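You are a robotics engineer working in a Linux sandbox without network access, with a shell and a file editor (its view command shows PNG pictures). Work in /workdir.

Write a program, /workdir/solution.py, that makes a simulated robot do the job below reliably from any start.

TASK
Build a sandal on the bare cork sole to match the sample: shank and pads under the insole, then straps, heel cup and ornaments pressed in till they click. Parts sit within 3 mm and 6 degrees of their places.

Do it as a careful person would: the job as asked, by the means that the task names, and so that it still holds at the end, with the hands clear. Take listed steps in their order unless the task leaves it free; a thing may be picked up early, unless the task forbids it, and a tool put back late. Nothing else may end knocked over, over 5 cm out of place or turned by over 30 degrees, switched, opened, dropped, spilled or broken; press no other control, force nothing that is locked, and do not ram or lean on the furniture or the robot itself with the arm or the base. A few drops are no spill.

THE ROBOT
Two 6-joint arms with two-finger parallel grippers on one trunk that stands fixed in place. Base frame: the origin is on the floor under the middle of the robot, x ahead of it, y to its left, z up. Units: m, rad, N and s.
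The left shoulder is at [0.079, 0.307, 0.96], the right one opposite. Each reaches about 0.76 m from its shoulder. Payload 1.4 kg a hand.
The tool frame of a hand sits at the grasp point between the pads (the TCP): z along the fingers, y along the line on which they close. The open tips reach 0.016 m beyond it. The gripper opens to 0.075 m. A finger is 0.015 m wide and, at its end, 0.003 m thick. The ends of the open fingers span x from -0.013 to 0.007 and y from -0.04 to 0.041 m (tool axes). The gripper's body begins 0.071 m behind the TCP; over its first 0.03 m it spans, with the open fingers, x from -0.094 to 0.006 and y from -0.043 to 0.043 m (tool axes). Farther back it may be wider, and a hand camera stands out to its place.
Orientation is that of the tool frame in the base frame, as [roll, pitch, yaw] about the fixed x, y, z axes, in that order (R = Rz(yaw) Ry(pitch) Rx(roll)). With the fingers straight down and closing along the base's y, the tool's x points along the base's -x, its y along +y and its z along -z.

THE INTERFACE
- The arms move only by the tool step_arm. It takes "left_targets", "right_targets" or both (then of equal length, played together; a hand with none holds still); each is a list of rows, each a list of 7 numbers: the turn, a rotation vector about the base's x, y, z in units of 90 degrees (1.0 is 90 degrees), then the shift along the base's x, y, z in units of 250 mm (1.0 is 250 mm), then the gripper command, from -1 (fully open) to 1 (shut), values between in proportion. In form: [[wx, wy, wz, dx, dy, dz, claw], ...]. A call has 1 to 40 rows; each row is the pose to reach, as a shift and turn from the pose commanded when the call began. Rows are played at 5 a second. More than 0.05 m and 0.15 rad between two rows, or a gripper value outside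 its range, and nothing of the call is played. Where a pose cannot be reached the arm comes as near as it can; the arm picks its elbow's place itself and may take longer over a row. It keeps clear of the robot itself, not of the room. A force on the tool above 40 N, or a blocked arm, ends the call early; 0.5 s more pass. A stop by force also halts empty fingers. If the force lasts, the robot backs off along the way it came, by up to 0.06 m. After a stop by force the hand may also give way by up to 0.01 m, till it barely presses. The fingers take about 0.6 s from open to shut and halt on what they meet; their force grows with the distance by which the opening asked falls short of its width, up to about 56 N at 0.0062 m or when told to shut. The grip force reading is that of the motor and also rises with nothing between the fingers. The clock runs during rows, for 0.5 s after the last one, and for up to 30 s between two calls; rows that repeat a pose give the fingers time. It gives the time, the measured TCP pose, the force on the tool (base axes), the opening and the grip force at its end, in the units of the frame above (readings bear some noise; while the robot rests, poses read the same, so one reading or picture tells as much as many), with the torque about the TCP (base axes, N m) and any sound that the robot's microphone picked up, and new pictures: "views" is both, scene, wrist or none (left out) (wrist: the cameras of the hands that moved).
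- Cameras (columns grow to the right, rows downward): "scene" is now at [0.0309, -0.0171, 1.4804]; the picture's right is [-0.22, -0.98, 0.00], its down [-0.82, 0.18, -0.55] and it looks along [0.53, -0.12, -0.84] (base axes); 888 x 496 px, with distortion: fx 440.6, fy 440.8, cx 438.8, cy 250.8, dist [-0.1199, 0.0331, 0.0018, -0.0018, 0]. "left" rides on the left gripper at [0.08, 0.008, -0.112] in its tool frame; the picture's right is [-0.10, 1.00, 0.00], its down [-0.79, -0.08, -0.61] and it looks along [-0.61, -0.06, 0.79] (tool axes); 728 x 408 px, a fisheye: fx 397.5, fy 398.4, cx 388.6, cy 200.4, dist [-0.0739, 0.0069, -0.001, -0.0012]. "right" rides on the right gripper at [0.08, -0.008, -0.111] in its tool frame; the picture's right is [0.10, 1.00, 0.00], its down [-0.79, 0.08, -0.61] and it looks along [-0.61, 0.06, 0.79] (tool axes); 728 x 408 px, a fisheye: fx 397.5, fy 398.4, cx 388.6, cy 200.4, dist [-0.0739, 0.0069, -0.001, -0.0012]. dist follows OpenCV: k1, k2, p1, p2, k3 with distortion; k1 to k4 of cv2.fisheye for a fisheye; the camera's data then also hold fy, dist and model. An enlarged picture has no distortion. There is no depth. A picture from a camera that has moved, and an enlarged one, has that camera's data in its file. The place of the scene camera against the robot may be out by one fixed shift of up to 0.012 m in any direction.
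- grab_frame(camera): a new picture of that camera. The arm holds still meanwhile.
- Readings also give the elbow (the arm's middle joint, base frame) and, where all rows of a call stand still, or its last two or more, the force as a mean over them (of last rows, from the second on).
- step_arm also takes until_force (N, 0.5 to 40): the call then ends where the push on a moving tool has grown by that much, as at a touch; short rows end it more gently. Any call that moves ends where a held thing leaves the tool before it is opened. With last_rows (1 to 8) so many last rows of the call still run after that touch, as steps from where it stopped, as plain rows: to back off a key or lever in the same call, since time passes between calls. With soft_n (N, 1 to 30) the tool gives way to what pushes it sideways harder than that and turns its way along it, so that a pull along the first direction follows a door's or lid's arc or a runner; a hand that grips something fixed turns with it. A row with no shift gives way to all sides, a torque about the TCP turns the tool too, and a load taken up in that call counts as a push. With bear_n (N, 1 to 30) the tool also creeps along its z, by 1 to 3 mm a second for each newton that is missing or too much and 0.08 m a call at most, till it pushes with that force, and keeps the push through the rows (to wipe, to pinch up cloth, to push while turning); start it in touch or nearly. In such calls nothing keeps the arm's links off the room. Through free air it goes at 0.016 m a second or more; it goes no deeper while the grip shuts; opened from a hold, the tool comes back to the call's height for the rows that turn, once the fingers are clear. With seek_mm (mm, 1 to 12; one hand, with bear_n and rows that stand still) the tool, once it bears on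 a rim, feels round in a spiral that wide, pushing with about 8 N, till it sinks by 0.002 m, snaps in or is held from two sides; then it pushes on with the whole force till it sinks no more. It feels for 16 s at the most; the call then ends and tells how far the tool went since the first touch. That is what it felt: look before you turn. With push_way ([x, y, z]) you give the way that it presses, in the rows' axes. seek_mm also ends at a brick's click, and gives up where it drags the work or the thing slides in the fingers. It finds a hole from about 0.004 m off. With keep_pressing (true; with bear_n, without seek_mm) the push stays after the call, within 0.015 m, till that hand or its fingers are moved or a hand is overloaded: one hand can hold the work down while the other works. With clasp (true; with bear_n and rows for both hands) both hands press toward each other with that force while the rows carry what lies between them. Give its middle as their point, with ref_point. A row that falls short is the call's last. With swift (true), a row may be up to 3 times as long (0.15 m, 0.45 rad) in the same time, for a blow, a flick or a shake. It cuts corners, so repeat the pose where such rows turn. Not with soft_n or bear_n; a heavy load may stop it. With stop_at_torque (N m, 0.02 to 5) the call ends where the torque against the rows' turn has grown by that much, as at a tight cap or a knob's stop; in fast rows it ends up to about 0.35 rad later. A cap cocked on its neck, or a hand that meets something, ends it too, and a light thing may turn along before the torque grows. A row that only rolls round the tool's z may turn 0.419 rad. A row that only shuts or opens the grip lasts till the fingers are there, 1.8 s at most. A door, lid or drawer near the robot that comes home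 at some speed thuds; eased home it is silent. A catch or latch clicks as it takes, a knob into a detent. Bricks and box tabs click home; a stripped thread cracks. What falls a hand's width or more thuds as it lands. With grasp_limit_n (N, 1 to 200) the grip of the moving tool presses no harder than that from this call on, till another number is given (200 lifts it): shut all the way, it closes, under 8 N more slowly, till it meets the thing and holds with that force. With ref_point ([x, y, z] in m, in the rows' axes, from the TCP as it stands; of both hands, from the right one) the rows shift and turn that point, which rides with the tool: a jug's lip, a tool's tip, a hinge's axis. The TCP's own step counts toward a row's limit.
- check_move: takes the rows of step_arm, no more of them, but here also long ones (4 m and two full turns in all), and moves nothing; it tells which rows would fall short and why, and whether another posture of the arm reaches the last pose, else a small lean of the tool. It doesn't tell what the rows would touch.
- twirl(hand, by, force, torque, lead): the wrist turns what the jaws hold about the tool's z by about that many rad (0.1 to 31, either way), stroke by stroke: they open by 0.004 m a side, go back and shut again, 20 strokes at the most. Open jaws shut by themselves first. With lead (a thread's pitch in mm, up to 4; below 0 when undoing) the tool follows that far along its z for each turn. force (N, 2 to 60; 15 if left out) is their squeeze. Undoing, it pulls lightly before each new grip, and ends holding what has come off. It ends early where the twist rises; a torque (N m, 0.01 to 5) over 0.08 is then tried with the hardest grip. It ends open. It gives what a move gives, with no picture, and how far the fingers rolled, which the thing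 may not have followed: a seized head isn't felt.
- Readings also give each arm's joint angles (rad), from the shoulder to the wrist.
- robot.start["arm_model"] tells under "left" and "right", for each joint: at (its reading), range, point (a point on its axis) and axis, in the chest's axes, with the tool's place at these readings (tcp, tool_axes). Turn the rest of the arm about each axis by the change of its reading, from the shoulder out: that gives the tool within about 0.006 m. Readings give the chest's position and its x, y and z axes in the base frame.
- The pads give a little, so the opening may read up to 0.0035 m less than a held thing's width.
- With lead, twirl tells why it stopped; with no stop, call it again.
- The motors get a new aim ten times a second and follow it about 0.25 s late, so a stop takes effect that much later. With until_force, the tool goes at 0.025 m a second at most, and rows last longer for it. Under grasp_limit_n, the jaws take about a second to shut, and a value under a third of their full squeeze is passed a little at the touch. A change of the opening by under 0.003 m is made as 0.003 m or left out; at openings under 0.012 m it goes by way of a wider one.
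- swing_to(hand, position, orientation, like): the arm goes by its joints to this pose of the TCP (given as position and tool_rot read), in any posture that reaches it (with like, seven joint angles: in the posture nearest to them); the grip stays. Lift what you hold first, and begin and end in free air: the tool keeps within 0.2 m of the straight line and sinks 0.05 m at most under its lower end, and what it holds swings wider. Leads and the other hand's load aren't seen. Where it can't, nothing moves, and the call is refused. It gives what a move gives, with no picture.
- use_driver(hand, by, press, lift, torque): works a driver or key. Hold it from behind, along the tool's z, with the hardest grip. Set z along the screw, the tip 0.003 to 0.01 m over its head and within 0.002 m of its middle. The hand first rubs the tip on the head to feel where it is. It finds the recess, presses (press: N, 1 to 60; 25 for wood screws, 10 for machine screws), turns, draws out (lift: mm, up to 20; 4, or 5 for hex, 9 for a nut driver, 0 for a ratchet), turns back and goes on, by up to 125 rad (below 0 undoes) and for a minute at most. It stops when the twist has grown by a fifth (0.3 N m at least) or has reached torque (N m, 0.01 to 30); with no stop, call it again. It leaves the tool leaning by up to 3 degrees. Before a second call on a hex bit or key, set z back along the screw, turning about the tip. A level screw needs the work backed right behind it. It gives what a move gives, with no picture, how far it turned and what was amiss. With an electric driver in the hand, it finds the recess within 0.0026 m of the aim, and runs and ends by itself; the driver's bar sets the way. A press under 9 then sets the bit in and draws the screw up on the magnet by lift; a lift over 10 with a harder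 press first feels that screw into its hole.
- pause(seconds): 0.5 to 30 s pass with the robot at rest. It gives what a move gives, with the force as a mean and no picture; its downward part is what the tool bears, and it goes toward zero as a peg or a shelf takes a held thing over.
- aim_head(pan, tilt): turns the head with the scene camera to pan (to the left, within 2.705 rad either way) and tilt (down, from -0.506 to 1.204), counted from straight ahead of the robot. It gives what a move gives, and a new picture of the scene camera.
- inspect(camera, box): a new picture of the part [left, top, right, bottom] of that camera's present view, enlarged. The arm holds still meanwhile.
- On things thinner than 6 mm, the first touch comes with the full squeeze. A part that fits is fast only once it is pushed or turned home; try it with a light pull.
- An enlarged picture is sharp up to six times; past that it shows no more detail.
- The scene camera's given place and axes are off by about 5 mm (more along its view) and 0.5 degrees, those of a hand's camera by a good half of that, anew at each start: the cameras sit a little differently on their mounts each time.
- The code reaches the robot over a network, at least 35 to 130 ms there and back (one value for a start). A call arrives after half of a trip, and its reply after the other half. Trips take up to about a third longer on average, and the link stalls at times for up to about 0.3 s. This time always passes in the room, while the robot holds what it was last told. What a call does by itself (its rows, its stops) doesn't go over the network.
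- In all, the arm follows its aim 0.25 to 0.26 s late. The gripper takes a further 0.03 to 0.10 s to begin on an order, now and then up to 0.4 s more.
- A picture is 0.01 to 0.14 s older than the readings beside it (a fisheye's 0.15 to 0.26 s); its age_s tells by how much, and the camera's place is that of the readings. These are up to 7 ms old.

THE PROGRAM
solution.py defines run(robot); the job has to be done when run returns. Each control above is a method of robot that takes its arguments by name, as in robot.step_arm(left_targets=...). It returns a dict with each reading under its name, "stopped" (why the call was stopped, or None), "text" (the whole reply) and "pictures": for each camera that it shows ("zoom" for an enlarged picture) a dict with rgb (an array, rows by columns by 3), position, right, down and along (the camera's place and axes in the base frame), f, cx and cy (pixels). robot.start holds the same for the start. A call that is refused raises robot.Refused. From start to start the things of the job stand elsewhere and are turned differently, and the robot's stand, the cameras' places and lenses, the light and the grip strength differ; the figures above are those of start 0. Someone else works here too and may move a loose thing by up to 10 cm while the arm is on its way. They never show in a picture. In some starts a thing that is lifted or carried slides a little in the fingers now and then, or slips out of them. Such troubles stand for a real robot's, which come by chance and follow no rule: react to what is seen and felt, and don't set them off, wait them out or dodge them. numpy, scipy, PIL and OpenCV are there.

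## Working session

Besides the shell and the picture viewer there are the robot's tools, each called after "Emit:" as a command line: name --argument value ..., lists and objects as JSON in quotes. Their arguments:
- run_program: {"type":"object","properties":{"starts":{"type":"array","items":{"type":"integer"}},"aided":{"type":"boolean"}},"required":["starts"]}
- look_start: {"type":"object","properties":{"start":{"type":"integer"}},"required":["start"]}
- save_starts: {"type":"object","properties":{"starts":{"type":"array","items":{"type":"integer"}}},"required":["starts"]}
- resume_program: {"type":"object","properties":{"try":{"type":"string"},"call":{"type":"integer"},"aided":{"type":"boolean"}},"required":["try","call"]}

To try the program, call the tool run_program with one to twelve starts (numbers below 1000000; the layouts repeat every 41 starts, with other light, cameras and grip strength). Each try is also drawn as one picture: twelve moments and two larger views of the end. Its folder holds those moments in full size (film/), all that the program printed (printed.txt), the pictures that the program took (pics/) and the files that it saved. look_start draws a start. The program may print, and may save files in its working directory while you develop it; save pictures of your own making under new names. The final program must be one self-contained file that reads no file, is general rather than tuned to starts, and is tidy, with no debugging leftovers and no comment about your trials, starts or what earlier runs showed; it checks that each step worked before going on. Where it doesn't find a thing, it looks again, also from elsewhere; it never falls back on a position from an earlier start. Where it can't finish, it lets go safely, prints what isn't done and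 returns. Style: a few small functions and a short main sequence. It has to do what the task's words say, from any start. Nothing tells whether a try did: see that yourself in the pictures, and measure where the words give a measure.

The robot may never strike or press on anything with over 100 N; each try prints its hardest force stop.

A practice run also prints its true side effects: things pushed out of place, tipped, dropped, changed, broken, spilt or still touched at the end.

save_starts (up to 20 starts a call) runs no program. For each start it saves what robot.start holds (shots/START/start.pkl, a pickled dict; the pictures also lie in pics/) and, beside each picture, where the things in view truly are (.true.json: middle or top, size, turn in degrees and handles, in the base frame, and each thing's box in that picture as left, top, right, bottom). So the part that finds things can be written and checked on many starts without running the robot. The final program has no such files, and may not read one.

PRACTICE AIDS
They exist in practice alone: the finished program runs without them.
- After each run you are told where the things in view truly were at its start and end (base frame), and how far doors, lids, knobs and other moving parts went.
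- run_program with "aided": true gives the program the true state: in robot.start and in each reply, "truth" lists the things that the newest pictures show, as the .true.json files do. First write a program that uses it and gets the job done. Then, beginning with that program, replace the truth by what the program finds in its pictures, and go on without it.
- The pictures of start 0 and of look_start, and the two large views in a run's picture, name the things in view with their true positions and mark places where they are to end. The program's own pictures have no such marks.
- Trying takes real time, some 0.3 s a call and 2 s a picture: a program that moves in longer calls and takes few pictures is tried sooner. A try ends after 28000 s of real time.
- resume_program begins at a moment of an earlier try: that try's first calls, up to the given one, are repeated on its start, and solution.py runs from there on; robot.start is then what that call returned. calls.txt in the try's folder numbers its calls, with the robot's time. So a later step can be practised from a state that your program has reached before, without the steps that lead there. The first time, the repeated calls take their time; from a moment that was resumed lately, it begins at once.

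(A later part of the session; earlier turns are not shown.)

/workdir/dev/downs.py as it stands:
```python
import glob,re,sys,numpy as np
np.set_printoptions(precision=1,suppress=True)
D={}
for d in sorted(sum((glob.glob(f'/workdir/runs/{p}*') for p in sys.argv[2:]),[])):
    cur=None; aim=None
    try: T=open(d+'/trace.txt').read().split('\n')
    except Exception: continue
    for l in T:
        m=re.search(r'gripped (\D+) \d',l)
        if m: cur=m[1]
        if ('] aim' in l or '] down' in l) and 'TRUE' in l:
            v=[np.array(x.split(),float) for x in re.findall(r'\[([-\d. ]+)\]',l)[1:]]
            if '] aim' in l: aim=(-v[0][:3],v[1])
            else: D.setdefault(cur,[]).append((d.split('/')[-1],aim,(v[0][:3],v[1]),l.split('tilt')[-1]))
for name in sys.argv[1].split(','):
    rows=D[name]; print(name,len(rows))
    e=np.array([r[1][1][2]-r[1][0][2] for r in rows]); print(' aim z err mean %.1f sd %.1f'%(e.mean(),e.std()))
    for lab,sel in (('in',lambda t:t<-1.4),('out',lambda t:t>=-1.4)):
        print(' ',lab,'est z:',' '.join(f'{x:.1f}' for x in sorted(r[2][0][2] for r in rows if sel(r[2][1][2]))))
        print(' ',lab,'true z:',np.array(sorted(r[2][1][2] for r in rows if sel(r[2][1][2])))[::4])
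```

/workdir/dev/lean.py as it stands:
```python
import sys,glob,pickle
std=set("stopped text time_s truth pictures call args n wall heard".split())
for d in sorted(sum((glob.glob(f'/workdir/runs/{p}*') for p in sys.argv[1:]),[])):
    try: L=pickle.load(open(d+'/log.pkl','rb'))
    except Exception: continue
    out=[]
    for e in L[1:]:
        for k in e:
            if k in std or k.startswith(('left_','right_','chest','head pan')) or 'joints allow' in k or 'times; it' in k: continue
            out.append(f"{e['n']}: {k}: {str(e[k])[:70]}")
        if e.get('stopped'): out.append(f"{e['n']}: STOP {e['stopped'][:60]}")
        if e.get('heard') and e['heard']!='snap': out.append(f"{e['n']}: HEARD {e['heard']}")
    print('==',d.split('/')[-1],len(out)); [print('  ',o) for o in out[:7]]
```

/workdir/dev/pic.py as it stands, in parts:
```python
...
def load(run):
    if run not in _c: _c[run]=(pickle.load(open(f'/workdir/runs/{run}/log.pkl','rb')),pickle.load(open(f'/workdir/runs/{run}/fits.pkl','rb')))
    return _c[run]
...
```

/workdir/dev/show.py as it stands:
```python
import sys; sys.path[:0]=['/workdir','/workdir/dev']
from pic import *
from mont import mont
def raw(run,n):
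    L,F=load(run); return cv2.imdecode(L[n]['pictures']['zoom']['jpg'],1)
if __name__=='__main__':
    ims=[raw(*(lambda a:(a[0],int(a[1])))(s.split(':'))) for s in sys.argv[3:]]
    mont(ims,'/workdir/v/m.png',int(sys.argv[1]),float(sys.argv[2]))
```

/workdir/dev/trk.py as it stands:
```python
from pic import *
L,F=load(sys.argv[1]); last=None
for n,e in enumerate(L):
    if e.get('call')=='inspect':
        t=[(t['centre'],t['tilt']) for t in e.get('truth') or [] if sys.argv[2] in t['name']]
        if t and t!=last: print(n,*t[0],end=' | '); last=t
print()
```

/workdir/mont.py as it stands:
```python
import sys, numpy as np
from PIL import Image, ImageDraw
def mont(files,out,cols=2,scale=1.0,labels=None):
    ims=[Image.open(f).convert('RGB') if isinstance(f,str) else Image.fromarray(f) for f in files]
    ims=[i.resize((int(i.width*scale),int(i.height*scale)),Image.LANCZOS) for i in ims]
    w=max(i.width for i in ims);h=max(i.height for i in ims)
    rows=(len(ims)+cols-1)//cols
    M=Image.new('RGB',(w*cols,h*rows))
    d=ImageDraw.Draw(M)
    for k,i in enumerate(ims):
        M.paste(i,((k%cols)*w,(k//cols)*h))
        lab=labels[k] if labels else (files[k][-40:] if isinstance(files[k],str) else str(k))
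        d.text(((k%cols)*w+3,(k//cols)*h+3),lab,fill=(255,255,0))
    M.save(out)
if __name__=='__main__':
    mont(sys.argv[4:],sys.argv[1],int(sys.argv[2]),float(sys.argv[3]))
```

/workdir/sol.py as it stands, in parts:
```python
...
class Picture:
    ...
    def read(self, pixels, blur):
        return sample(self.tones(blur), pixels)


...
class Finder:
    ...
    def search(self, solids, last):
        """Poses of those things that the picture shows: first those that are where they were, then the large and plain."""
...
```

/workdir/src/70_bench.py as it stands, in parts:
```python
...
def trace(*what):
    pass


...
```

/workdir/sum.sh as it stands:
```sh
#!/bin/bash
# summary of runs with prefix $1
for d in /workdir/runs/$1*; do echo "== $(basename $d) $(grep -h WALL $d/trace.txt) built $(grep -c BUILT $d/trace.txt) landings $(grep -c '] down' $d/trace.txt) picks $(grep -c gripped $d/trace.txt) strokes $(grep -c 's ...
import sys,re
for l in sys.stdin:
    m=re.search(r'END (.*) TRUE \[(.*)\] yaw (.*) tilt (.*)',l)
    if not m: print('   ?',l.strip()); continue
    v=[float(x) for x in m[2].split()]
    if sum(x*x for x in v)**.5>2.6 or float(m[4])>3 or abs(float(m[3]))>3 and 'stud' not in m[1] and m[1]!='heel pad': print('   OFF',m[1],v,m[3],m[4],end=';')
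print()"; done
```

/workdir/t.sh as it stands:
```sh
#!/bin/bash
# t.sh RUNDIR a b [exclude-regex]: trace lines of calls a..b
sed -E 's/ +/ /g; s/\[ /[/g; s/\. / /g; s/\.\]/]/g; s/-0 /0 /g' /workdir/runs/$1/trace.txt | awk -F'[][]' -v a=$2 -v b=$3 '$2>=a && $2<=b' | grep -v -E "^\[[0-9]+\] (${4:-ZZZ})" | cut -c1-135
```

Emit:
run_program --starts '[140,82,83,84,86,89,90,91]' --aided true

```text
start 140: the program ran to its end; ended at 1590 s after 764 calls; force stops 0; side effects: none; picture: runs/078_start140/film.png
truly, at the start (base frame, m): cork sole middle [0.381, 0.194, 0.757], turned -176.0 degrees; shoe shank middle [0.369, 0.43, 0.755], turned -160.0 degrees; heel pad middle [0.179, 0.298, 0.744], turned -18.0 degrees; forefoot pad middle [0.543, 0.408, 0.744], turned 93.0 degrees; leather insole middle [0.263, 0.375, 0.756], turned 177.0 degrees; heel cup middle [0.519, -0.341, 0.763], turned 36.0 degrees; toe strap middle [0.287, -0.09, 0.749], turned 8.0 degrees; wide strap middle [0.309, -0.298, 0.757], turned 60.0 degrees; instep strap middle [0.201, -0.214, 0.753], turned 106.0 degrees; small dome stud middle [0.362, -0.114, 0.747], turned -101.0 degrees; sandal buckle middle [0.542, -0.224, 0.762], turned 180.0 degrees; large dome stud middle [0.373, 0.017, 0.747], turned -110.0 degrees; insole rest middle [0.263, 0.376, 0.747], turned -93.0 degrees; vacuum flask middle [0.3, -0.67, 1.086], turned 0.0 degrees; shank block middle [0.369, 0.43, 0.746], turned -70.0 degrees; finished sandal middle [0.526, 0.093, 0.795], turned 179.0 degrees
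truly, at the end (base frame, m): cork sole middle [0.373, 0.204, 0.757], turned -164.0 degrees; shoe shank middle [0.37, 0.221, 0.768], turned 17.0 degrees; heel pad middle [0.348, 0.29, 0.766], turned -80.0 degrees; leather insole middle [0.372, 0.204, 0.773], turned -164.0 degrees; heel cup middle [0.346, 0.3, 0.793], turned -164.0 degrees; toe strap middle [0.391, 0.132, 0.782], turned 17.0 degrees; wide strap middle [0.383, 0.176, 0.791], turned -164.0 degrees; instep strap middle [0.369, 0.226, 0.802], turned -164.0 degrees; small dome stud middle [0.391, 0.132, 0.802], turned -25.0 degrees; sandal buckle middle [0.383, 0.176, 0.818], turned -165.0 degrees; large dome stud middle [0.369, 0.226, 0.842], turned 27.0 degrees; vacuum flask middle [0.3, -0.67, 1.086], turned 0.0 degrees; insole rest middle [0.263, 0.376, 0.747], turned -93.0 degrees; shank block middle [0.368, 0.43, 0.746], turned -70.0 degrees
heel pad: the heel pad is not where it was
heel pad: the heel pad is not held as it should be
heel pad: the heel pad is not held as it should be
heel pad: the heel pad is not held as it should be
heel pad: the sole is not where it was
toe strap: the toe strap is not where it was
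wide strap: something is in the way of the fingers

start 82: the program ran to its end; ended at 1410 s after 663 calls; force stops 0; side effects: none; picture: runs/078_start82/film.png
truly, at the start (base frame, m): cork sole middle [0.569, -0.141, 0.757], turned -180.0 degrees; shoe shank middle [0.586, 0.181, 0.755], turned -157.0 degrees; heel pad middle [0.698, 0.248, 0.744], turned 167.0 degrees; forefoot pad middle [0.513, 0.262, 0.744], turned -31.0 degrees; leather insole middle [0.44, 0.148, 0.756], turned 174.0 degrees; heel cup middle [0.467, -0.15, 0.763], turned 0.0 degrees; toe strap middle [0.549, -0.358, 0.749], turned 146.0 degrees; wide strap middle [0.453, -0.045, 0.757], turned -147.0 degrees; instep strap middle [0.441, -0.559, 0.753], turned 77.0 degrees; small dome stud middle [0.449, -0.228, 0.747], turned 29.0 degrees; sandal buckle middle [0.673, -0.518, 0.762], turned 172.0 degrees; large dome stud middle [0.617, -0.432, 0.747], turned -72.0 degrees; insole rest middle [0.441, 0.15, 0.747], turned -96.0 degrees; shank block middle [0.586, 0.181, 0.746], turned -67.0 degrees; finished sandal middle [0.712, -0.136, 0.795], turned -173.0 degrees
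truly, at the end (base frame, m): cork sole middle [0.563, -0.142, 0.757], turned -177.0 degrees; heel pad middle [0.56, -0.052, 0.766], turned 152.0 degrees; leather insole middle [0.564, -0.142, 0.773], turned -177.0 degrees; heel cup middle [0.56, -0.042, 0.793], turned -177.0 degrees; toe strap middle [0.564, -0.216, 0.782], turned -177.0 degrees; wide strap middle [0.566, -0.172, 0.791], turned 3.0 degrees; instep strap middle [0.564, -0.12, 0.802], turned -178.0 degrees; small dome stud middle [0.564, -0.216, 0.802], turned 33.0 degrees; sandal buckle middle [0.566, -0.172, 0.818], turned -178.0 degrees; large dome stud middle [0.564, -0.12, 0.842], turned -40.0 degrees
shank: something is in the way of the fingers
toe strap: the toe strap is not where it was

start 83: the program ran to its end; ended at 1437 s after 714 calls; force stops 0; side effects: none; picture: runs/078_start83/film.png
truly, at the start (base frame, m): cork sole middle [0.469, -0.041, 0.757], turned -180.0 degrees; shoe shank middle [0.551, 0.269, 0.755], turned 153.0 degrees; heel pad middle [0.648, 0.252, 0.744], turned 70.0 degrees; forefoot pad middle [0.463, 0.159, 0.744], turned -9.0 degrees; leather insole middle [0.344, 0.203, 0.756], turned 174.0 degrees; heel cup middle [0.467, -0.251, 0.763], turned 175.0 degrees; toe strap middle [0.341, -0.083, 0.749], turned 13.0 degrees; wide strap middle [0.309, -0.253, 0.757], turned -78.0 degrees; instep strap middle [0.621, -0.466, 0.753], turned -133.0 degrees; small dome stud middle [0.367, -0.228, 0.747], turned -10.0 degrees; sandal buckle middle [0.601, -0.367, 0.762], turned 178.0 degrees; large dome stud middle [0.514, -0.439, 0.747], turned -109.0 degrees; insole rest middle [0.344, 0.204, 0.747], turned -96.0 degrees; shank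 block middle [0.551, 0.269, 0.746], turned -117.0 degrees; finished sandal middle [0.614, 0.021, 0.795], turned 174.0 degrees; vacuum flask middle [0.4, -0.82, 1.086], turned 0.0 degrees
truly, at the end (base frame, m): cork sole middle [0.468, -0.041, 0.757], turned 179.0 degrees; shoe shank middle [0.469, -0.024, 0.768], turned -1.0 degrees; forefoot pad middle [0.466, -0.096, 0.766], turned 179.0 degrees; leather insole middle [0.468, -0.042, 0.773], turned 180.0 degrees; heel cup middle [0.469, 0.058, 0.793], turned 180.0 degrees; toe strap middle [0.465, -0.115, 0.782], turned 0.0 degrees; wide strap middle [0.469, -0.071, 0.791], turned -1.0 degrees; instep strap middle [0.47, -0.019, 0.802], turned 179.0 degrees; small dome stud middle [0.465, -0.115, 0.802], turned -12.0 degrees; sandal buckle middle [0.469, -0.071, 0.818], turned 179.0 degrees; large dome stud middle [0.47, -0.019, 0.842], turned -35.0 degrees; insole rest middle [0.345, 0.209, 0.747], turned -96.0 degrees
toe strap: the toe strap is not where it was
toe strap: the fingers missed the toe strap
toe strap: the toe strap is not where it was
toe strap: the toe strap is not where it was
toe strap: the toe strap is not where it was
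toe strap: the fingers missed the toe strap

start 84: the program ran to its end; ended at 1403 s after 660 calls; force stops 0; side effects: none; picture: runs/078_start84/film.png
truly, at the start (base frame, m): cork sole middle [0.478, -0.024, 0.757], turned 179.0 degrees; shoe shank middle [0.438, 0.174, 0.755], turned -159.0 degrees; heel pad middle [0.45, 0.319, 0.744], turned 146.0 degrees; forefoot pad middle [0.529, 0.254, 0.744], turned 40.0 degrees; leather insole middle [0.325, 0.26, 0.756], turned -180.0 degrees; heel cup middle [0.606, -0.389, 0.763], turned -66.0 degrees; toe strap middle [0.359, -0.134, 0.749], turned -34.0 degrees; wide strap middle [0.354, 0.066, 0.757], turned -39.0 degrees; instep strap middle [0.413, -0.44, 0.753], turned 21.0 degrees; small dome stud middle [0.468, -0.43, 0.747], turned -154.0 degrees; sandal buckle middle [0.52, -0.277, 0.762], turned 153.0 degrees; large dome stud middle [0.315, -0.318, 0.747], turned -25.0 degrees; ornament stand middle [0.486, -0.26, 0.749], turned -117.0 degrees; shank block middle [0.438, 0.174, 0.746], turned -69.0 degrees; insole rest middle [0.325, 0.262, 0.747], turned -90.0 degrees; sample sign middle [0.64, -0.205, 0.765], turned -90.0 degrees
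truly, at the end (base frame, m): cork sole middle [0.477, -0.024, 0.757], turned 178.0 degrees; shoe shank middle [0.479, -0.007, 0.768], turned 178.0 degrees; heel pad middle [0.48, 0.065, 0.766], turned -175.0 degrees; leather insole middle [0.477, -0.025, 0.773], turned 178.0 degrees; heel cup middle [0.481, 0.075, 0.793], turned 178.0 degrees; toe strap middle [0.473, -0.098, 0.782], turned -2.0 degrees; wide strap middle [0.478, -0.054, 0.791], turned -2.0 degrees; instep strap middle [0.48, -0.002, 0.802], turned 178.0 degrees; small dome stud middle [0.473, -0.098, 0.802], turned -142.0 degrees; sandal buckle middle [0.478, -0.054, 0.818], turned 178.0 degrees; large dome stud middle [0.48, -0.002, 0.842], turned -157.0 degrees; insole rest middle [0.325, 0.262, 0.747], turned -90.0 degrees
large stud: the large stud does not go in

start 86: the program ran to its end; ended at 1158 s after 565 calls; force stops 0; side effects: none; picture: runs/078_start86/film.png
truly, at the start (base frame, m): cork sole middle [0.468, 0.121, 0.757], turned -179.0 degrees; shoe shank middle [0.535, 0.368, 0.755], turned -179.0 degrees; heel pad middle [0.629, 0.344, 0.744], turned 153.0 degrees; forefoot pad middle [0.362, 0.176, 0.744], turned -10.0 degrees; leather insole middle [0.36, 0.393, 0.756], turned 176.0 degrees; heel cup middle [0.5, -0.072, 0.763], turned -67.0 degrees; toe strap middle [0.367, -0.145, 0.749], turned 89.0 degrees; wide strap middle [0.342, 0.011, 0.757], turned 39.0 degrees; instep strap middle [0.647, -0.28, 0.753], turned -4.0 degrees; small dome stud middle [0.418, -0.058, 0.747], turned -82.0 degrees; sandal buckle middle [0.548, -0.251, 0.762], turned -157.0 degrees; large dome stud middle [0.4, -0.24, 0.747], turned 87.0 degrees;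 vacuum flask middle [0.4, -0.67, 1.086], turned 0.0 degrees; insole rest middle [0.361, 0.394, 0.747], turned -94.0 degrees; flask cup middle [0.4, -0.67, 1.192], turned 0.0 degrees; finished sandal middle [0.59, 0.118, 0.795], turned -179.0 degrees
truly, at the end (base frame, m): cork sole middle [0.467, 0.12, 0.757], turned -179.0 degrees; shoe shank middle [0.467, 0.138, 0.768], turned 1.0 degrees; forefoot pad middle [0.467, 0.066, 0.766], turned 2.0 degrees; leather insole middle [0.467, 0.12, 0.773], turned -178.0 degrees; heel cup middle [0.465, 0.22, 0.793], turned -179.0 degrees; toe strap middle [0.466, 0.046, 0.782], turned -178.0 degrees; wide strap middle [0.469, 0.09, 0.791], turned -178.0 degrees; instep strap middle [0.468, 0.142, 0.802], turned -178.0 degrees; small dome stud middle [0.466, 0.046, 0.802], turned -35.0 degrees; sandal buckle middle [0.469, 0.09, 0.818], turned 2.0 degrees; large dome stud middle [0.468, 0.142, 0.842], turned 167.0 degrees; insole rest middle [0.361, 0.394, 0.747], turned -94.0 degrees; vacuum flask middle [0.4, -0.67, 1.086], turned 0.0 degrees; flask cup middle [0.4, -0.67, 1.192], turned 0.0 degrees

start 89: the program ran to its end; ended at 1084 s after 525 calls; force stops 0; side effects: none; picture: runs/078_start89/film.png
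truly, at the start (base frame, m): cork sole middle [0.476, 0.107, 0.757], turned -178.0 degrees; shoe shank middle [0.553, 0.379, 0.755], turned -177.0 degrees; heel pad middle [0.627, 0.329, 0.744], turned 88.0 degrees; forefoot pad middle [0.304, 0.172, 0.744], turned 118.0 degrees; leather insole middle [0.352, 0.347, 0.756], turned -180.0 degrees; heel cup middle [0.307, -0.165, 0.763], turned -61.0 degrees; toe strap middle [0.372, 0.03, 0.749], turned 75.0 degrees; wide strap middle [0.587, -0.372, 0.757], turned -69.0 degrees; instep strap middle [0.446, -0.422, 0.753], turned -94.0 degrees; small dome stud middle [0.373, -0.052, 0.747], turned -19.0 degrees; sandal buckle middle [0.526, -0.252, 0.762], turned 170.0 degrees; large dome stud middle [0.431, -0.193, 0.747], turned -151.0 degrees; insole rest middle [0.353, 0.349, 0.747], turned -90.0 degrees; shank block middle [0.553, 0.379, 0.746], turned -87.0 degrees; finished sandal middle [0.627, 0.062, 0.795], turned -179.0 degrees; ornament stand middle [0.489, -0.246, 0.749], turned -100.0 degrees
truly, at the end (base frame, m): cork sole middle [0.474, 0.108, 0.757], turned -178.0 degrees; shoe shank middle [0.475, 0.126, 0.768], turned 2.0 degrees; heel pad middle [0.471, 0.198, 0.766], turned -146.0 degrees; forefoot pad middle [0.475, 0.054, 0.766], turned -179.0 degrees; leather insole middle [0.474, 0.108, 0.773], turned -178.0 degrees; heel cup middle [0.471, 0.208, 0.793], turned -178.0 degrees; toe strap middle [0.474, 0.034, 0.782], turned -178.0 degrees; wide strap middle [0.477, 0.078, 0.791], turned -178.0 degrees; instep strap middle [0.475, 0.13, 0.802], turned -178.0 degrees; small dome stud middle [0.474, 0.034, 0.802], turned 60.0 degrees; sandal buckle middle [0.477, 0.078, 0.818], turned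 -177.0 degrees; large dome stud middle [0.475, 0.13, 0.842], turned -73.0 degrees; insole rest middle [0.353, 0.349, 0.747], turned -90.0 degrees; vacuum flask middle [0.4, -0.72, 1.086], turned 0.0 degrees; flask cup middle [0.4, -0.72, 1.192], turned 0.0 degrees
heel pad: the heel pad is not where it was

start 90: the program ran to its end; ended at 1119 s after 550 calls; force stops 0; side effects: none; picture: runs/078_start90/film.png
truly, at the start (base frame, m): cork sole middle [0.364, -0.126, 0.757], turned 178.0 degrees; shoe shank middle [0.432, 0.22, 0.755], turned -146.0 degrees; heel pad middle [0.26, -0.044, 0.744], turned -38.0 degrees; forefoot pad middle [0.491, 0.126, 0.744], turned 156.0 degrees; leather insole middle [0.246, 0.225, 0.756], turned 173.0 degrees; heel cup middle [0.388, -0.317, 0.763], turned 48.0 degrees; toe strap middle [0.236, -0.181, 0.749], turned 24.0 degrees; wide strap middle [0.258, -0.308, 0.767], turned -161.0 degrees; instep strap middle [0.249, -0.423, 0.753], turned 154.0 degrees; small dome stud middle [0.494, -0.323, 0.747], turned -82.0 degrees; sandal buckle middle [0.508, -0.42, 0.762], turned -151.0 degrees; large dome stud middle [0.37, -0.476, 0.747], turned 27.0 degrees; insole rest middle [0.247, 0.226, 0.747], turned -97.0 degrees; finished sandal middle [0.507, -0.061, 0.795], turned 171.0 degrees; shank block middle [0.432, 0.22, 0.746], turned -56.0 degrees; sample sign middle [0.54, -0.305, 0.765], turned -90.0 degrees
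truly, at the end (base frame, m): cork sole middle [0.365, -0.125, 0.757], turned 179.0 degrees; shoe shank middle [0.366, -0.108, 0.768], turned 179.0 degrees; heel pad middle [0.367, -0.035, 0.766], turned -157.0 degrees; leather insole middle [0.365, -0.125, 0.773], turned 178.0 degrees; heel cup middle [0.368, -0.026, 0.793], turned 178.0 degrees; toe strap middle [0.36, -0.199, 0.782], turned -2.0 degrees; wide strap middle [0.365, -0.155, 0.791], turned 178.0 degrees; instep strap middle [0.367, -0.103, 0.802], turned 178.0 degrees; small dome stud middle [0.36, -0.199, 0.802], turned 20.0 degrees; sandal buckle middle [0.365, -0.155, 0.818], turned 178.0 degrees; large dome stud middle [0.367, -0.103, 0.842], turned -6.0 degrees; insole rest middle [0.247, 0.226, 0.747], turned -97.0 degrees

start 91: the program ran to its end; ended at 1684 s after 653 calls; force stops 0; side effects: none; picture: runs/078_start91/film.png
truly, at the start (base frame, m): cork sole middle [0.533, 0.033, 0.757], turned -177.0 degrees; shoe shank middle [0.507, 0.289, 0.755], turned 157.0 degrees; heel pad middle [0.678, 0.275, 0.744], turned 119.0 degrees; forefoot pad middle [0.605, 0.254, 0.744], turned -142.0 degrees; leather insole middle [0.409, 0.303, 0.756], turned 175.0 degrees; heel cup middle [0.402, -0.129, 0.763], turned -131.0 degrees; toe strap middle [0.423, 0.111, 0.749], turned 119.0 degrees; wide strap middle [0.569, -0.191, 0.757], turned 9.0 degrees; instep strap middle [0.435, -0.354, 0.753], turned 64.0 degrees; small dome stud middle [0.539, -0.245, 0.747], turned 114.0 degrees; sandal buckle middle [0.643, -0.371, 0.762], turned 141.0 degrees; large dome stud middle [0.49, -0.165, 0.747], turned 4.0 degrees; insole rest middle [0.41, 0.304, 0.747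], turned -95.0 degrees; shank block middle [0.507, 0.289, 0.746], turned -113.0 degrees; vacuum flask middle [0.45, -0.77, 1.086], turned 0.0 degrees; ornament stand middle [0.614, -0.348, 0.749], turned -129.0 degrees
truly, at the end (base frame, m): cork sole middle [0.532, 0.034, 0.757], turned -178.0 degrees; shoe shank middle [0.532, 0.051, 0.768], turned 2.0 degrees; heel pad middle [0.53, 0.123, 0.766], turned 118.0 degrees; forefoot pad middle [0.533, -0.02, 0.766], turned -179.0 degrees; leather insole middle [0.532, 0.034, 0.773], turned -178.0 degrees; heel cup middle [0.53, 0.133, 0.795], turned -178.0 degrees; toe strap middle [0.531, -0.04, 0.782], turned 2.0 degrees; wide strap middle [0.534, 0.004, 0.791], turned 2.0 degrees; instep strap middle [0.533, 0.056, 0.802], turned -178.0 degrees; small dome stud middle [0.539, -0.245, 0.747], turned 114.0 degrees; sandal buckle middle [0.643, -0.371, 0.762], turned 141.0 degrees; large dome stud middle [0.49, -0.165, 0.747], turned 4.0 degrees; insole rest middle [0.41, 0.304, 0.747], turned -95.0 degrees
toe strap: the toe strap is not where it was
instep strap: it slipped out of the fingers
heel cup: the heel cup is not at its place
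heel cup: the heel cup is nowhere to be seen
heel cup: the heel cup is nowhere to be seen
heel cup: the heel cup is nowhere to be seen
heel cup: the heel cup is nowhere to be seen
Stopped: the heel cup could not be fitted. Not fitted: heel cup, small stud, buckle, large stud.
```

```bash
cd /workdir; ./sum.sh 078 0; python3 dev/lean.py 078 | grep -v "so far" | head; n=$(grep "BUILT instep" runs/078_start91/trace.txt | tr -d '[' | cut -d']' -f1); ./t.sh 078_start91 $n $((n+75)) "at grasp|sole" | grep -v -E "stud|buckle|stand|sign|sample" | head -50
```

```text
== 078_start140 [763] WALL 1703 MB 483 built 11 landings 13 picks 22 strokes 2

== 078_start82 [663] WALL 1606 MB 484 built 11 landings 17 picks 20 strokes 1

== 078_start83 [714] WALL 1618 MB 480 built 11 landings 14 picks 25 strokes 0

== 078_start84 [660] WALL 1825 MB 491 built 11 landings 27 picks 16 strokes 0

== 078_start86 [565] WALL 1294 MB 462 built 11 landings 11 picks 19 strokes 0

== 078_start89 [525] WALL 1277 MB 476 built 11 landings 14 picks 17 strokes 0

== 078_start90 [550] WALL 1194 MB 480 built 11 landings 13 picks 16 strokes 2

== 078_start91 [653] WALL 1892 MB 494 built 7 landings 11 picks 15 strokes 2
   OFF small stud [6.8, -204.8, -54.6] -68.0 0;   OFF buckle [108.3, -375.0, -54.9] -41.0 0;   OFF large stud [-43.2, -221.2, -94.6] 2.0 0;
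== 078_start140 41
   182: left hand out of reach, approached as far as the arm can: row 2 (row 2: the arm would meet the robot's body; short by 0.003 m an
   719: stopped in row 5 (right hand): the arm was blocked (hand on something outside); the commanded pose is
   719: STOP stopped in row 5 (right hand): the arm was blocked (hand on 
   721: stopped in row 8 (right hand): the arm was blocked (hand on something outside); the commanded pose is
== 078_start82 0
== 078_start83 0
== 078_start84 0
== 078_start86 0
== 078_start89 41
[433] BUILT instep strap TRUE [-0.2 -0.2 -0.2] yaw 0.0 tilt 0
[433] CHECKPOINT instep strap t 848.9 wall 881
[438] heel cup r q 0.97 n 451 [4.5 1.9 1.1 -0.9 0.4 -0.5]
[440] heel cup r q 0.88 n 455 [0.1 0.8 0 0.1 -0.2 -0.2]
[444] gripped heel cup 66.9 68.13250205314193 27.9
[446] hold heel cup r q 0.91 n 707 [-0.9 1.1 0.4 0.5 0.1 -0.2]
[449] hold heel cup r q 0.90 n 706 [0 0.3 0 0 0 0 ]
[450] put down [3 4.9 3.1 12.9 -14.2 4.4]
[457] heel cup l q 0.89 n 429 [-3.7 -3.7 -2.1 0.2 0.4 0.2]
[459] heel cup l q 0.87 n 437 [0.3 -3 0.8 -0.2 -0.2 -0.9]
[461] gripped heel cup 60.6 62.05647425505177 29.7
[463] hold heel cup l q 0.91 n 701 [0.6 0 -0.3 -0.5 -0.2 -0.4]
[465] hold heel cup l q 0.85 n 700 [0 0 0 0 0 0.1]
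[465] aim [-1.2 3.4 -13.2 -0.9 2.1 0.9] miss 5.1 tilt 2.2 TRUE [0.7 -3.2 13.4] yaw -1.0 tilt 0
[467] hold heel cup l q 0.86 n 702 [-0.1 -0.2 -0.2 -0.2 0.1 0.1]
[467] aim [0 2.4 -5.4 -0.3 1 -0.1] miss 3.0 tilt 1.3 TRUE [0.7 -1.2 5.4] yaw 0.0 tilt 2
[469] hold heel cup l q 0.87 n 701 [0.1 0.1 0.2 0.2 0 -0.1]
[469] aim [-2.6 0.6 -5.1 -0.1 1.7 -0.1] miss 0.7 tilt 1.0 TRUE [3.7 0.8 5.4] yaw 0.0 tilt 2
[470] landed [-1.7 -0.5 -3.1 0.2 -0.6 0 ]
[472] down [-1.3 -0.4 -5.3 1.1 0.2 0.4] TRUE [0.7 0.8 -6.6] yaw 0.0 tilt 4
[474] pressed 12 [-0.1 0.1 -0.1 1.3 -0.1 -0.2] [0.6, -0.3, 12.7] 0 TRUE [0.7 1.8 1.9] yaw 0.0 tilt 3
[475] pressed 19 [-0.4 0.5 -2.2 1.2 -0.1 -0.4] [-1.6, -0.4, 17.9] 0 TRUE [0.7 1.8 1.9] yaw -1.0 tilt 3
[476] pressed 24 [-1.8 0.7 -4.7 1.3 0 -0.5] [-1.2, -0.9, 22.1] 0 TRUE [0.7 0.8 0.9] yaw -1.0 tilt 3
[477] pressed 28 [-2.3 1.3 -6.2 1.5 0.2 -0.6] [-3.0, -0.3, 23.8] 0 TRUE [1.7 0.8 0.9] yaw -1.0 tilt 3
[478] pressed 32 [-3.6 1.4 -11.2 1.6 0.4 -0.7] [-1.5, -1.8, 27.8] 0 TRUE [1.7 -0.2 0.9] yaw -1.0 tilt 3
[483] home 0.22054380664652568
[483] part heel cup l q 0.30 n 426 [-0.3 -2.5 8.3 1.1 -2.5 0.9]
[483] TROUBLE the heel cup is not at its place
[485] scan [53 15.7 74 ] {}
[498] scan [43.3 10.9 74 ] {}
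[500] scan [63.3 10.9 74 ] {}
[502] scan [43.3 29.3 74 ] {}
[504] scan [63.3 29.3 74 ] {}
[508] scan [43.3 -7.5 74 ] {}
```

```bash
cd /workdir && python3 mont.py v/m.png 3 0.55 runs/078_start91/f0469_hold_heel_cup.jpg runs/078_start91/f0472_sole.jpg runs/078_start91/f0483_part_heel_cup.jpg runs/078_start91/f0483_sole.jpg runs/078_start91/f0485_sole.jpg; (cd dev; python3 trk.py 078_start91 "heel cup"); grep -E "^\[48[35]\]" runs/078_start91/trace.txt | cut -c1-120;  python3 dev/downs.py "heel cup" 075 076 078 2>&1 | tail -30
```

```text
7 [0.402, -0.129, 0.763] 90 | 446 [0.403, -0.13, 0.79] 90 | 449 [0.386, 0.074, 0.784] 1 | 457 [0.391, 0.079, 0.769] 0 | 463 [0.391, 0.078, 0.795] 1 | 465 [0.53, 0.129, 0.816] 0 | 467 [0.53, 0.131, 0.808] 2 | 469 [0.533, 0.133, 0.808] 2 | 472 [0.53, 0.133, 0.796] 4 | 483 [0.53, 0.133, 0.795] 0 | 
[483] sole l q 0.64 n 459 [-0.7 -2.1  2.1 -0.2  0.7 -0.6]
[483] home 0.22054380664652568
[483] part heel cup l q 0.30 n 426 [-0.3 -2.5  8.3  1.1 -2.5  0.9]
[483] TROUBLE the heel cup is not at its place
[485] scan [53.  15.7 74. ] {}
heel cup 26
 aim z err mean 0.1 sd 0.9
  in est z: -8.6 -8.4 -8.2 -8.0 -7.9 -7.6 -7.5 -7.4 -7.4 -7.1 -6.5 -6.4 -6.4 -5.9 -5.8 -5.6 -5.3 -5.3 -5.3 -5.3 -4.4 -4.1 -2.7
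  in true z: [-7.6 -7.6 -6.6 -6.6 -5.6 -4.6]
  out est z: -0.9 0.4 1.0
  out true z: [-0.6]Traceback (most recent call last):
  File "/workdir/mont.py", line 16, in <module>
    mont(sys.argv[4:],sys.argv[1],int(sys.argv[2]),float(sys.argv[3]))
    ~~~~^^^^^^^^^^^^^^^^^^^^^^^^^^^^^^^^^^^^^^^^^^^^^^^^^^^^^^^^^^^^^^
  File "/workdir/mont.py", line 4, in mont
    ims=[Image.open(f).convert('RGB') if isinstance(f,str) else Image.fromarray(f) for f in files]
         ~~~~~~~~~~^^^
    fp = builtins.open(filename, "rb")
FileNotFoundError: [Errno 2] No such file or directory: 'runs/078_start91/f0485_sole.jpg'
```

View /workdir/v/m.png

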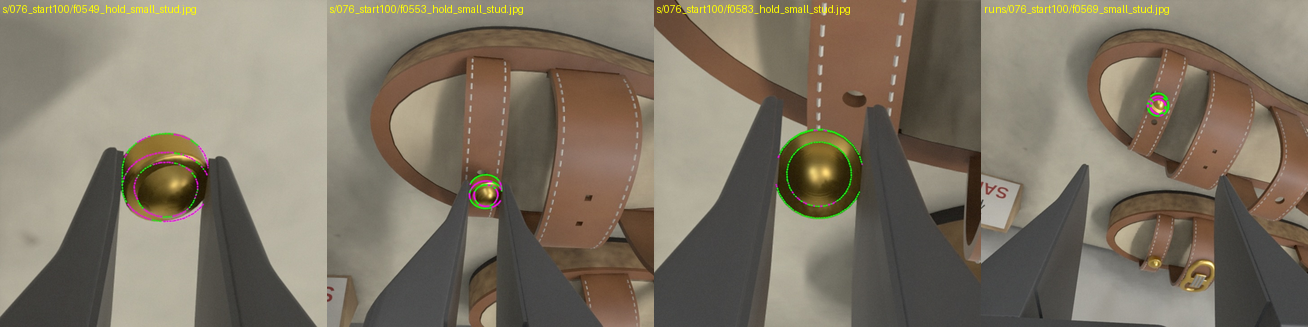

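```bash
cd /workdir && python3 dev/show.py 1 1 078_start91:485 && cp v/m.png v/a.png; python3 mont.py v/m.png 3 0.55 runs/078_start91/f0469_hold_heel_cup.jpg runs/078_start91/f0472_sole.jpg runs/078_start91/f0483_part_heel_cup.jpg runs/078_start91/f0483_sole.jpg v/a.png; for d in runs/07[568]* runs/063*; do awk '/gripped/{c=($0~/heel cup/)} c&&/pressed/{s=s" "$3} END{print FILENAME, s}' $d/trace.txt; done | sed 's/runs.//; s/.trace.txt//' | tr '\n' '|'
```

```text
075_start85  12 19 24|075_start87  12 19 24|075_start88 |075_start92  12 19 24|075_start93  12 19 24|075_start94  12 19 24 28 32 12 19 24 28|075_start95  12 19 24 28|075_start96  12 19 24|076_start100  12 19 24|076_start101  12 19 24|076_start102  12 19|076_start103  12 19 24|076_start88  12 19 24|076_start97  12 19 24|076_start98  12 19 24|076_start99 |078_start140  12 19 24|078_start82  12 19|078_start83  12 19 24|078_start84  12 19 24|078_start86  12 19 24|078_start89  12 19 24|078_start90  12 19 24|078_start91  12 19 24 28 32|063_start41  12 19|063_start45  12 19 24|063_start48 |063_start50 |063_start54 |063_start58 |063_start61  12 19|063_start68 |
```

View /workdir/v/m.png

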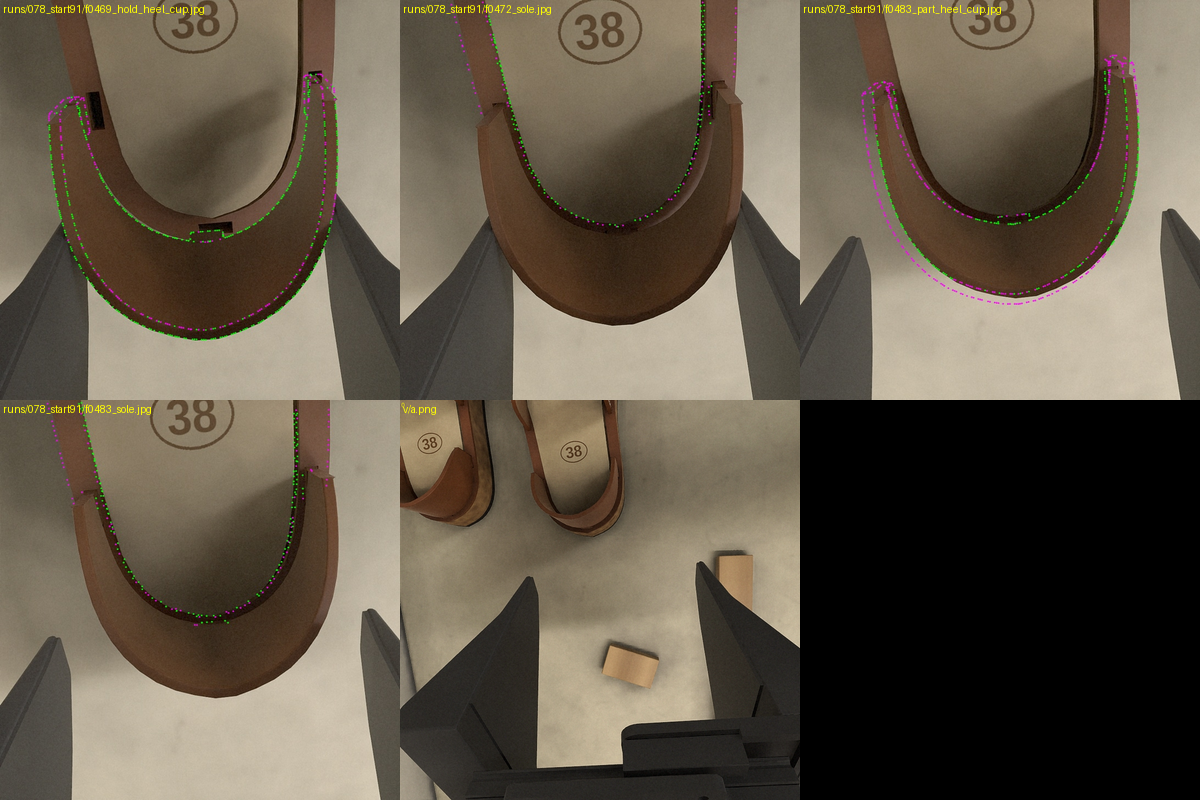

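```bash
cd /workdir && cat > dev/cuppress.py <<'E'
import pickle,glob,re,sys
for d in sorted(x for p in sys.argv[2:] for x in glob.glob(f'/workdir/runs/{p}*')):
    T=open(d+'/trace.txt').read().split('\n'); L=None; cur=None; out=[]
    for l in T:
        if 'gripped' in l: cur=l
        if 'hold' in l: side={'l':'left','r':'right'}[re.search(r' ([lr]) q ',l)[1]]
        if 'pressed' in l and sys.argv[1] in cur:
            L=L or pickle.load(open(d+'/log.pkl','rb')); n=int(l[1:l.index(']')]); m=re.search(r'pressed (\d+) \[(.*?)\] \[(.*?)\]',l); g=[float(x) for x in m[2].split()]
            if m[1]=='12': out.append(f"grip {L[n][side+'_finger_force']:.0f} w {L[n][side+'_width']*1e3:.1f} tilt {l.split('tilt')[-1].strip()}:"); z0=g[2]
            out.append(f"{float(m[3].split(',')[2]):.0f}/{g[2]-z0:.1f}")
    if out: print(d[14:],*out)
E
python3 dev/cuppress.py "heel cup" 075 076 078; grep -n "45" src/85_fit.py; grep -h -i -E "crush|squash|dent|spoil" runs/0*/printed.txt | sort | uniq -c | head
```

```text
075_start85 grip 44 w 59.4 tilt 1: 12/0.0 19/-1.1 24/-2.4
075_start87 grip 46 w 58.9 tilt 0: 12/0.0 19/-2.1 21/-5.6
075_start92 grip 45 w 60.5 tilt 0: 13/0.0 18/-1.2 22/-2.9
075_start93 grip 42 w 59.8 tilt 0: 13/0.0 19/-2.3 21/-5.1
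075_start94 grip 40 w 59.3 tilt 5: 13/0.0 18/-2.0 22/-3.9 25/-4.9 28/-9.6 grip 40 w 59.7 tilt 0: 10/0.0 17/-3.0 19/-4.9 24/-8.2
075_start95 grip 40 w 61.8 tilt 0: 11/0.0 18/-1.3 20/-2.4 24/-4.1
075_start96 grip 44 w 61.1 tilt 0: 12/0.0 17/-1.2 21/-2.8
076_start100 grip 41 w 61.9 tilt 0: 12/0.0 17/-1.1 22/-2.5
076_start101 grip 42 w 60.2 tilt 0: 11/0.0 17/-1.2 21/-3.0
076_start102 grip 59 w 3.8 tilt 1: 12/0.0 19/-2.4
076_start103 grip 41 w 61.2 tilt 0: 13/0.0 17/-0.5 22/-2.0
076_start88 grip 41 w 59.8 tilt 0: 12/0.0 18/-1.0 22/-2.4
076_start97 grip 42 w 61.0 tilt 0: 12/0.0 17/-1.2 21/-2.8
076_start98 grip 43 w 61.5 tilt 0: 12/0.0 19/-0.8 22/-2.1
078_start140 grip 41 w 61.2 tilt 0: 10/0.0 19/-0.3 22/-1.3
078_start82 grip 56 w 3.4 tilt 1: 11/0.0 17/-3.1
078_start83 grip 47 w 60.8 tilt 1: 14/0.0 20/-1.6 22/-4.0
078_start84 grip 46 w 59.8 tilt 0: 14/0.0 17/-1.6 22/-3.8
078_start86 grip 46 w 59.5 tilt 1: 11/0.0 19/-1.3 22/-2.9
078_start89 grip 48 w 60.8 tilt 0: 12/0.0 18/-1.4 21/-3.3
078_start90 grip 43 w 59.9 tilt 0: 11/0.0 18/-1.2 21/-3.0
078_start91 grip 47 w 60.3 tilt 3: 13/0.0 18/-2.1 22/-4.6 24/-6.1 28/-11.1
26:    if fit.quality > 0.45:
168:    turns = [turn(2, yaw) @ turn(1, np.pi + lean) for yaw in np.radians(range(0, 360, 15)) for lean in np.radians(range(-45, 46, 5))]
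233:        hand.grip(0, grasp_limit_n=30 if name in ARCHES else 45)
```

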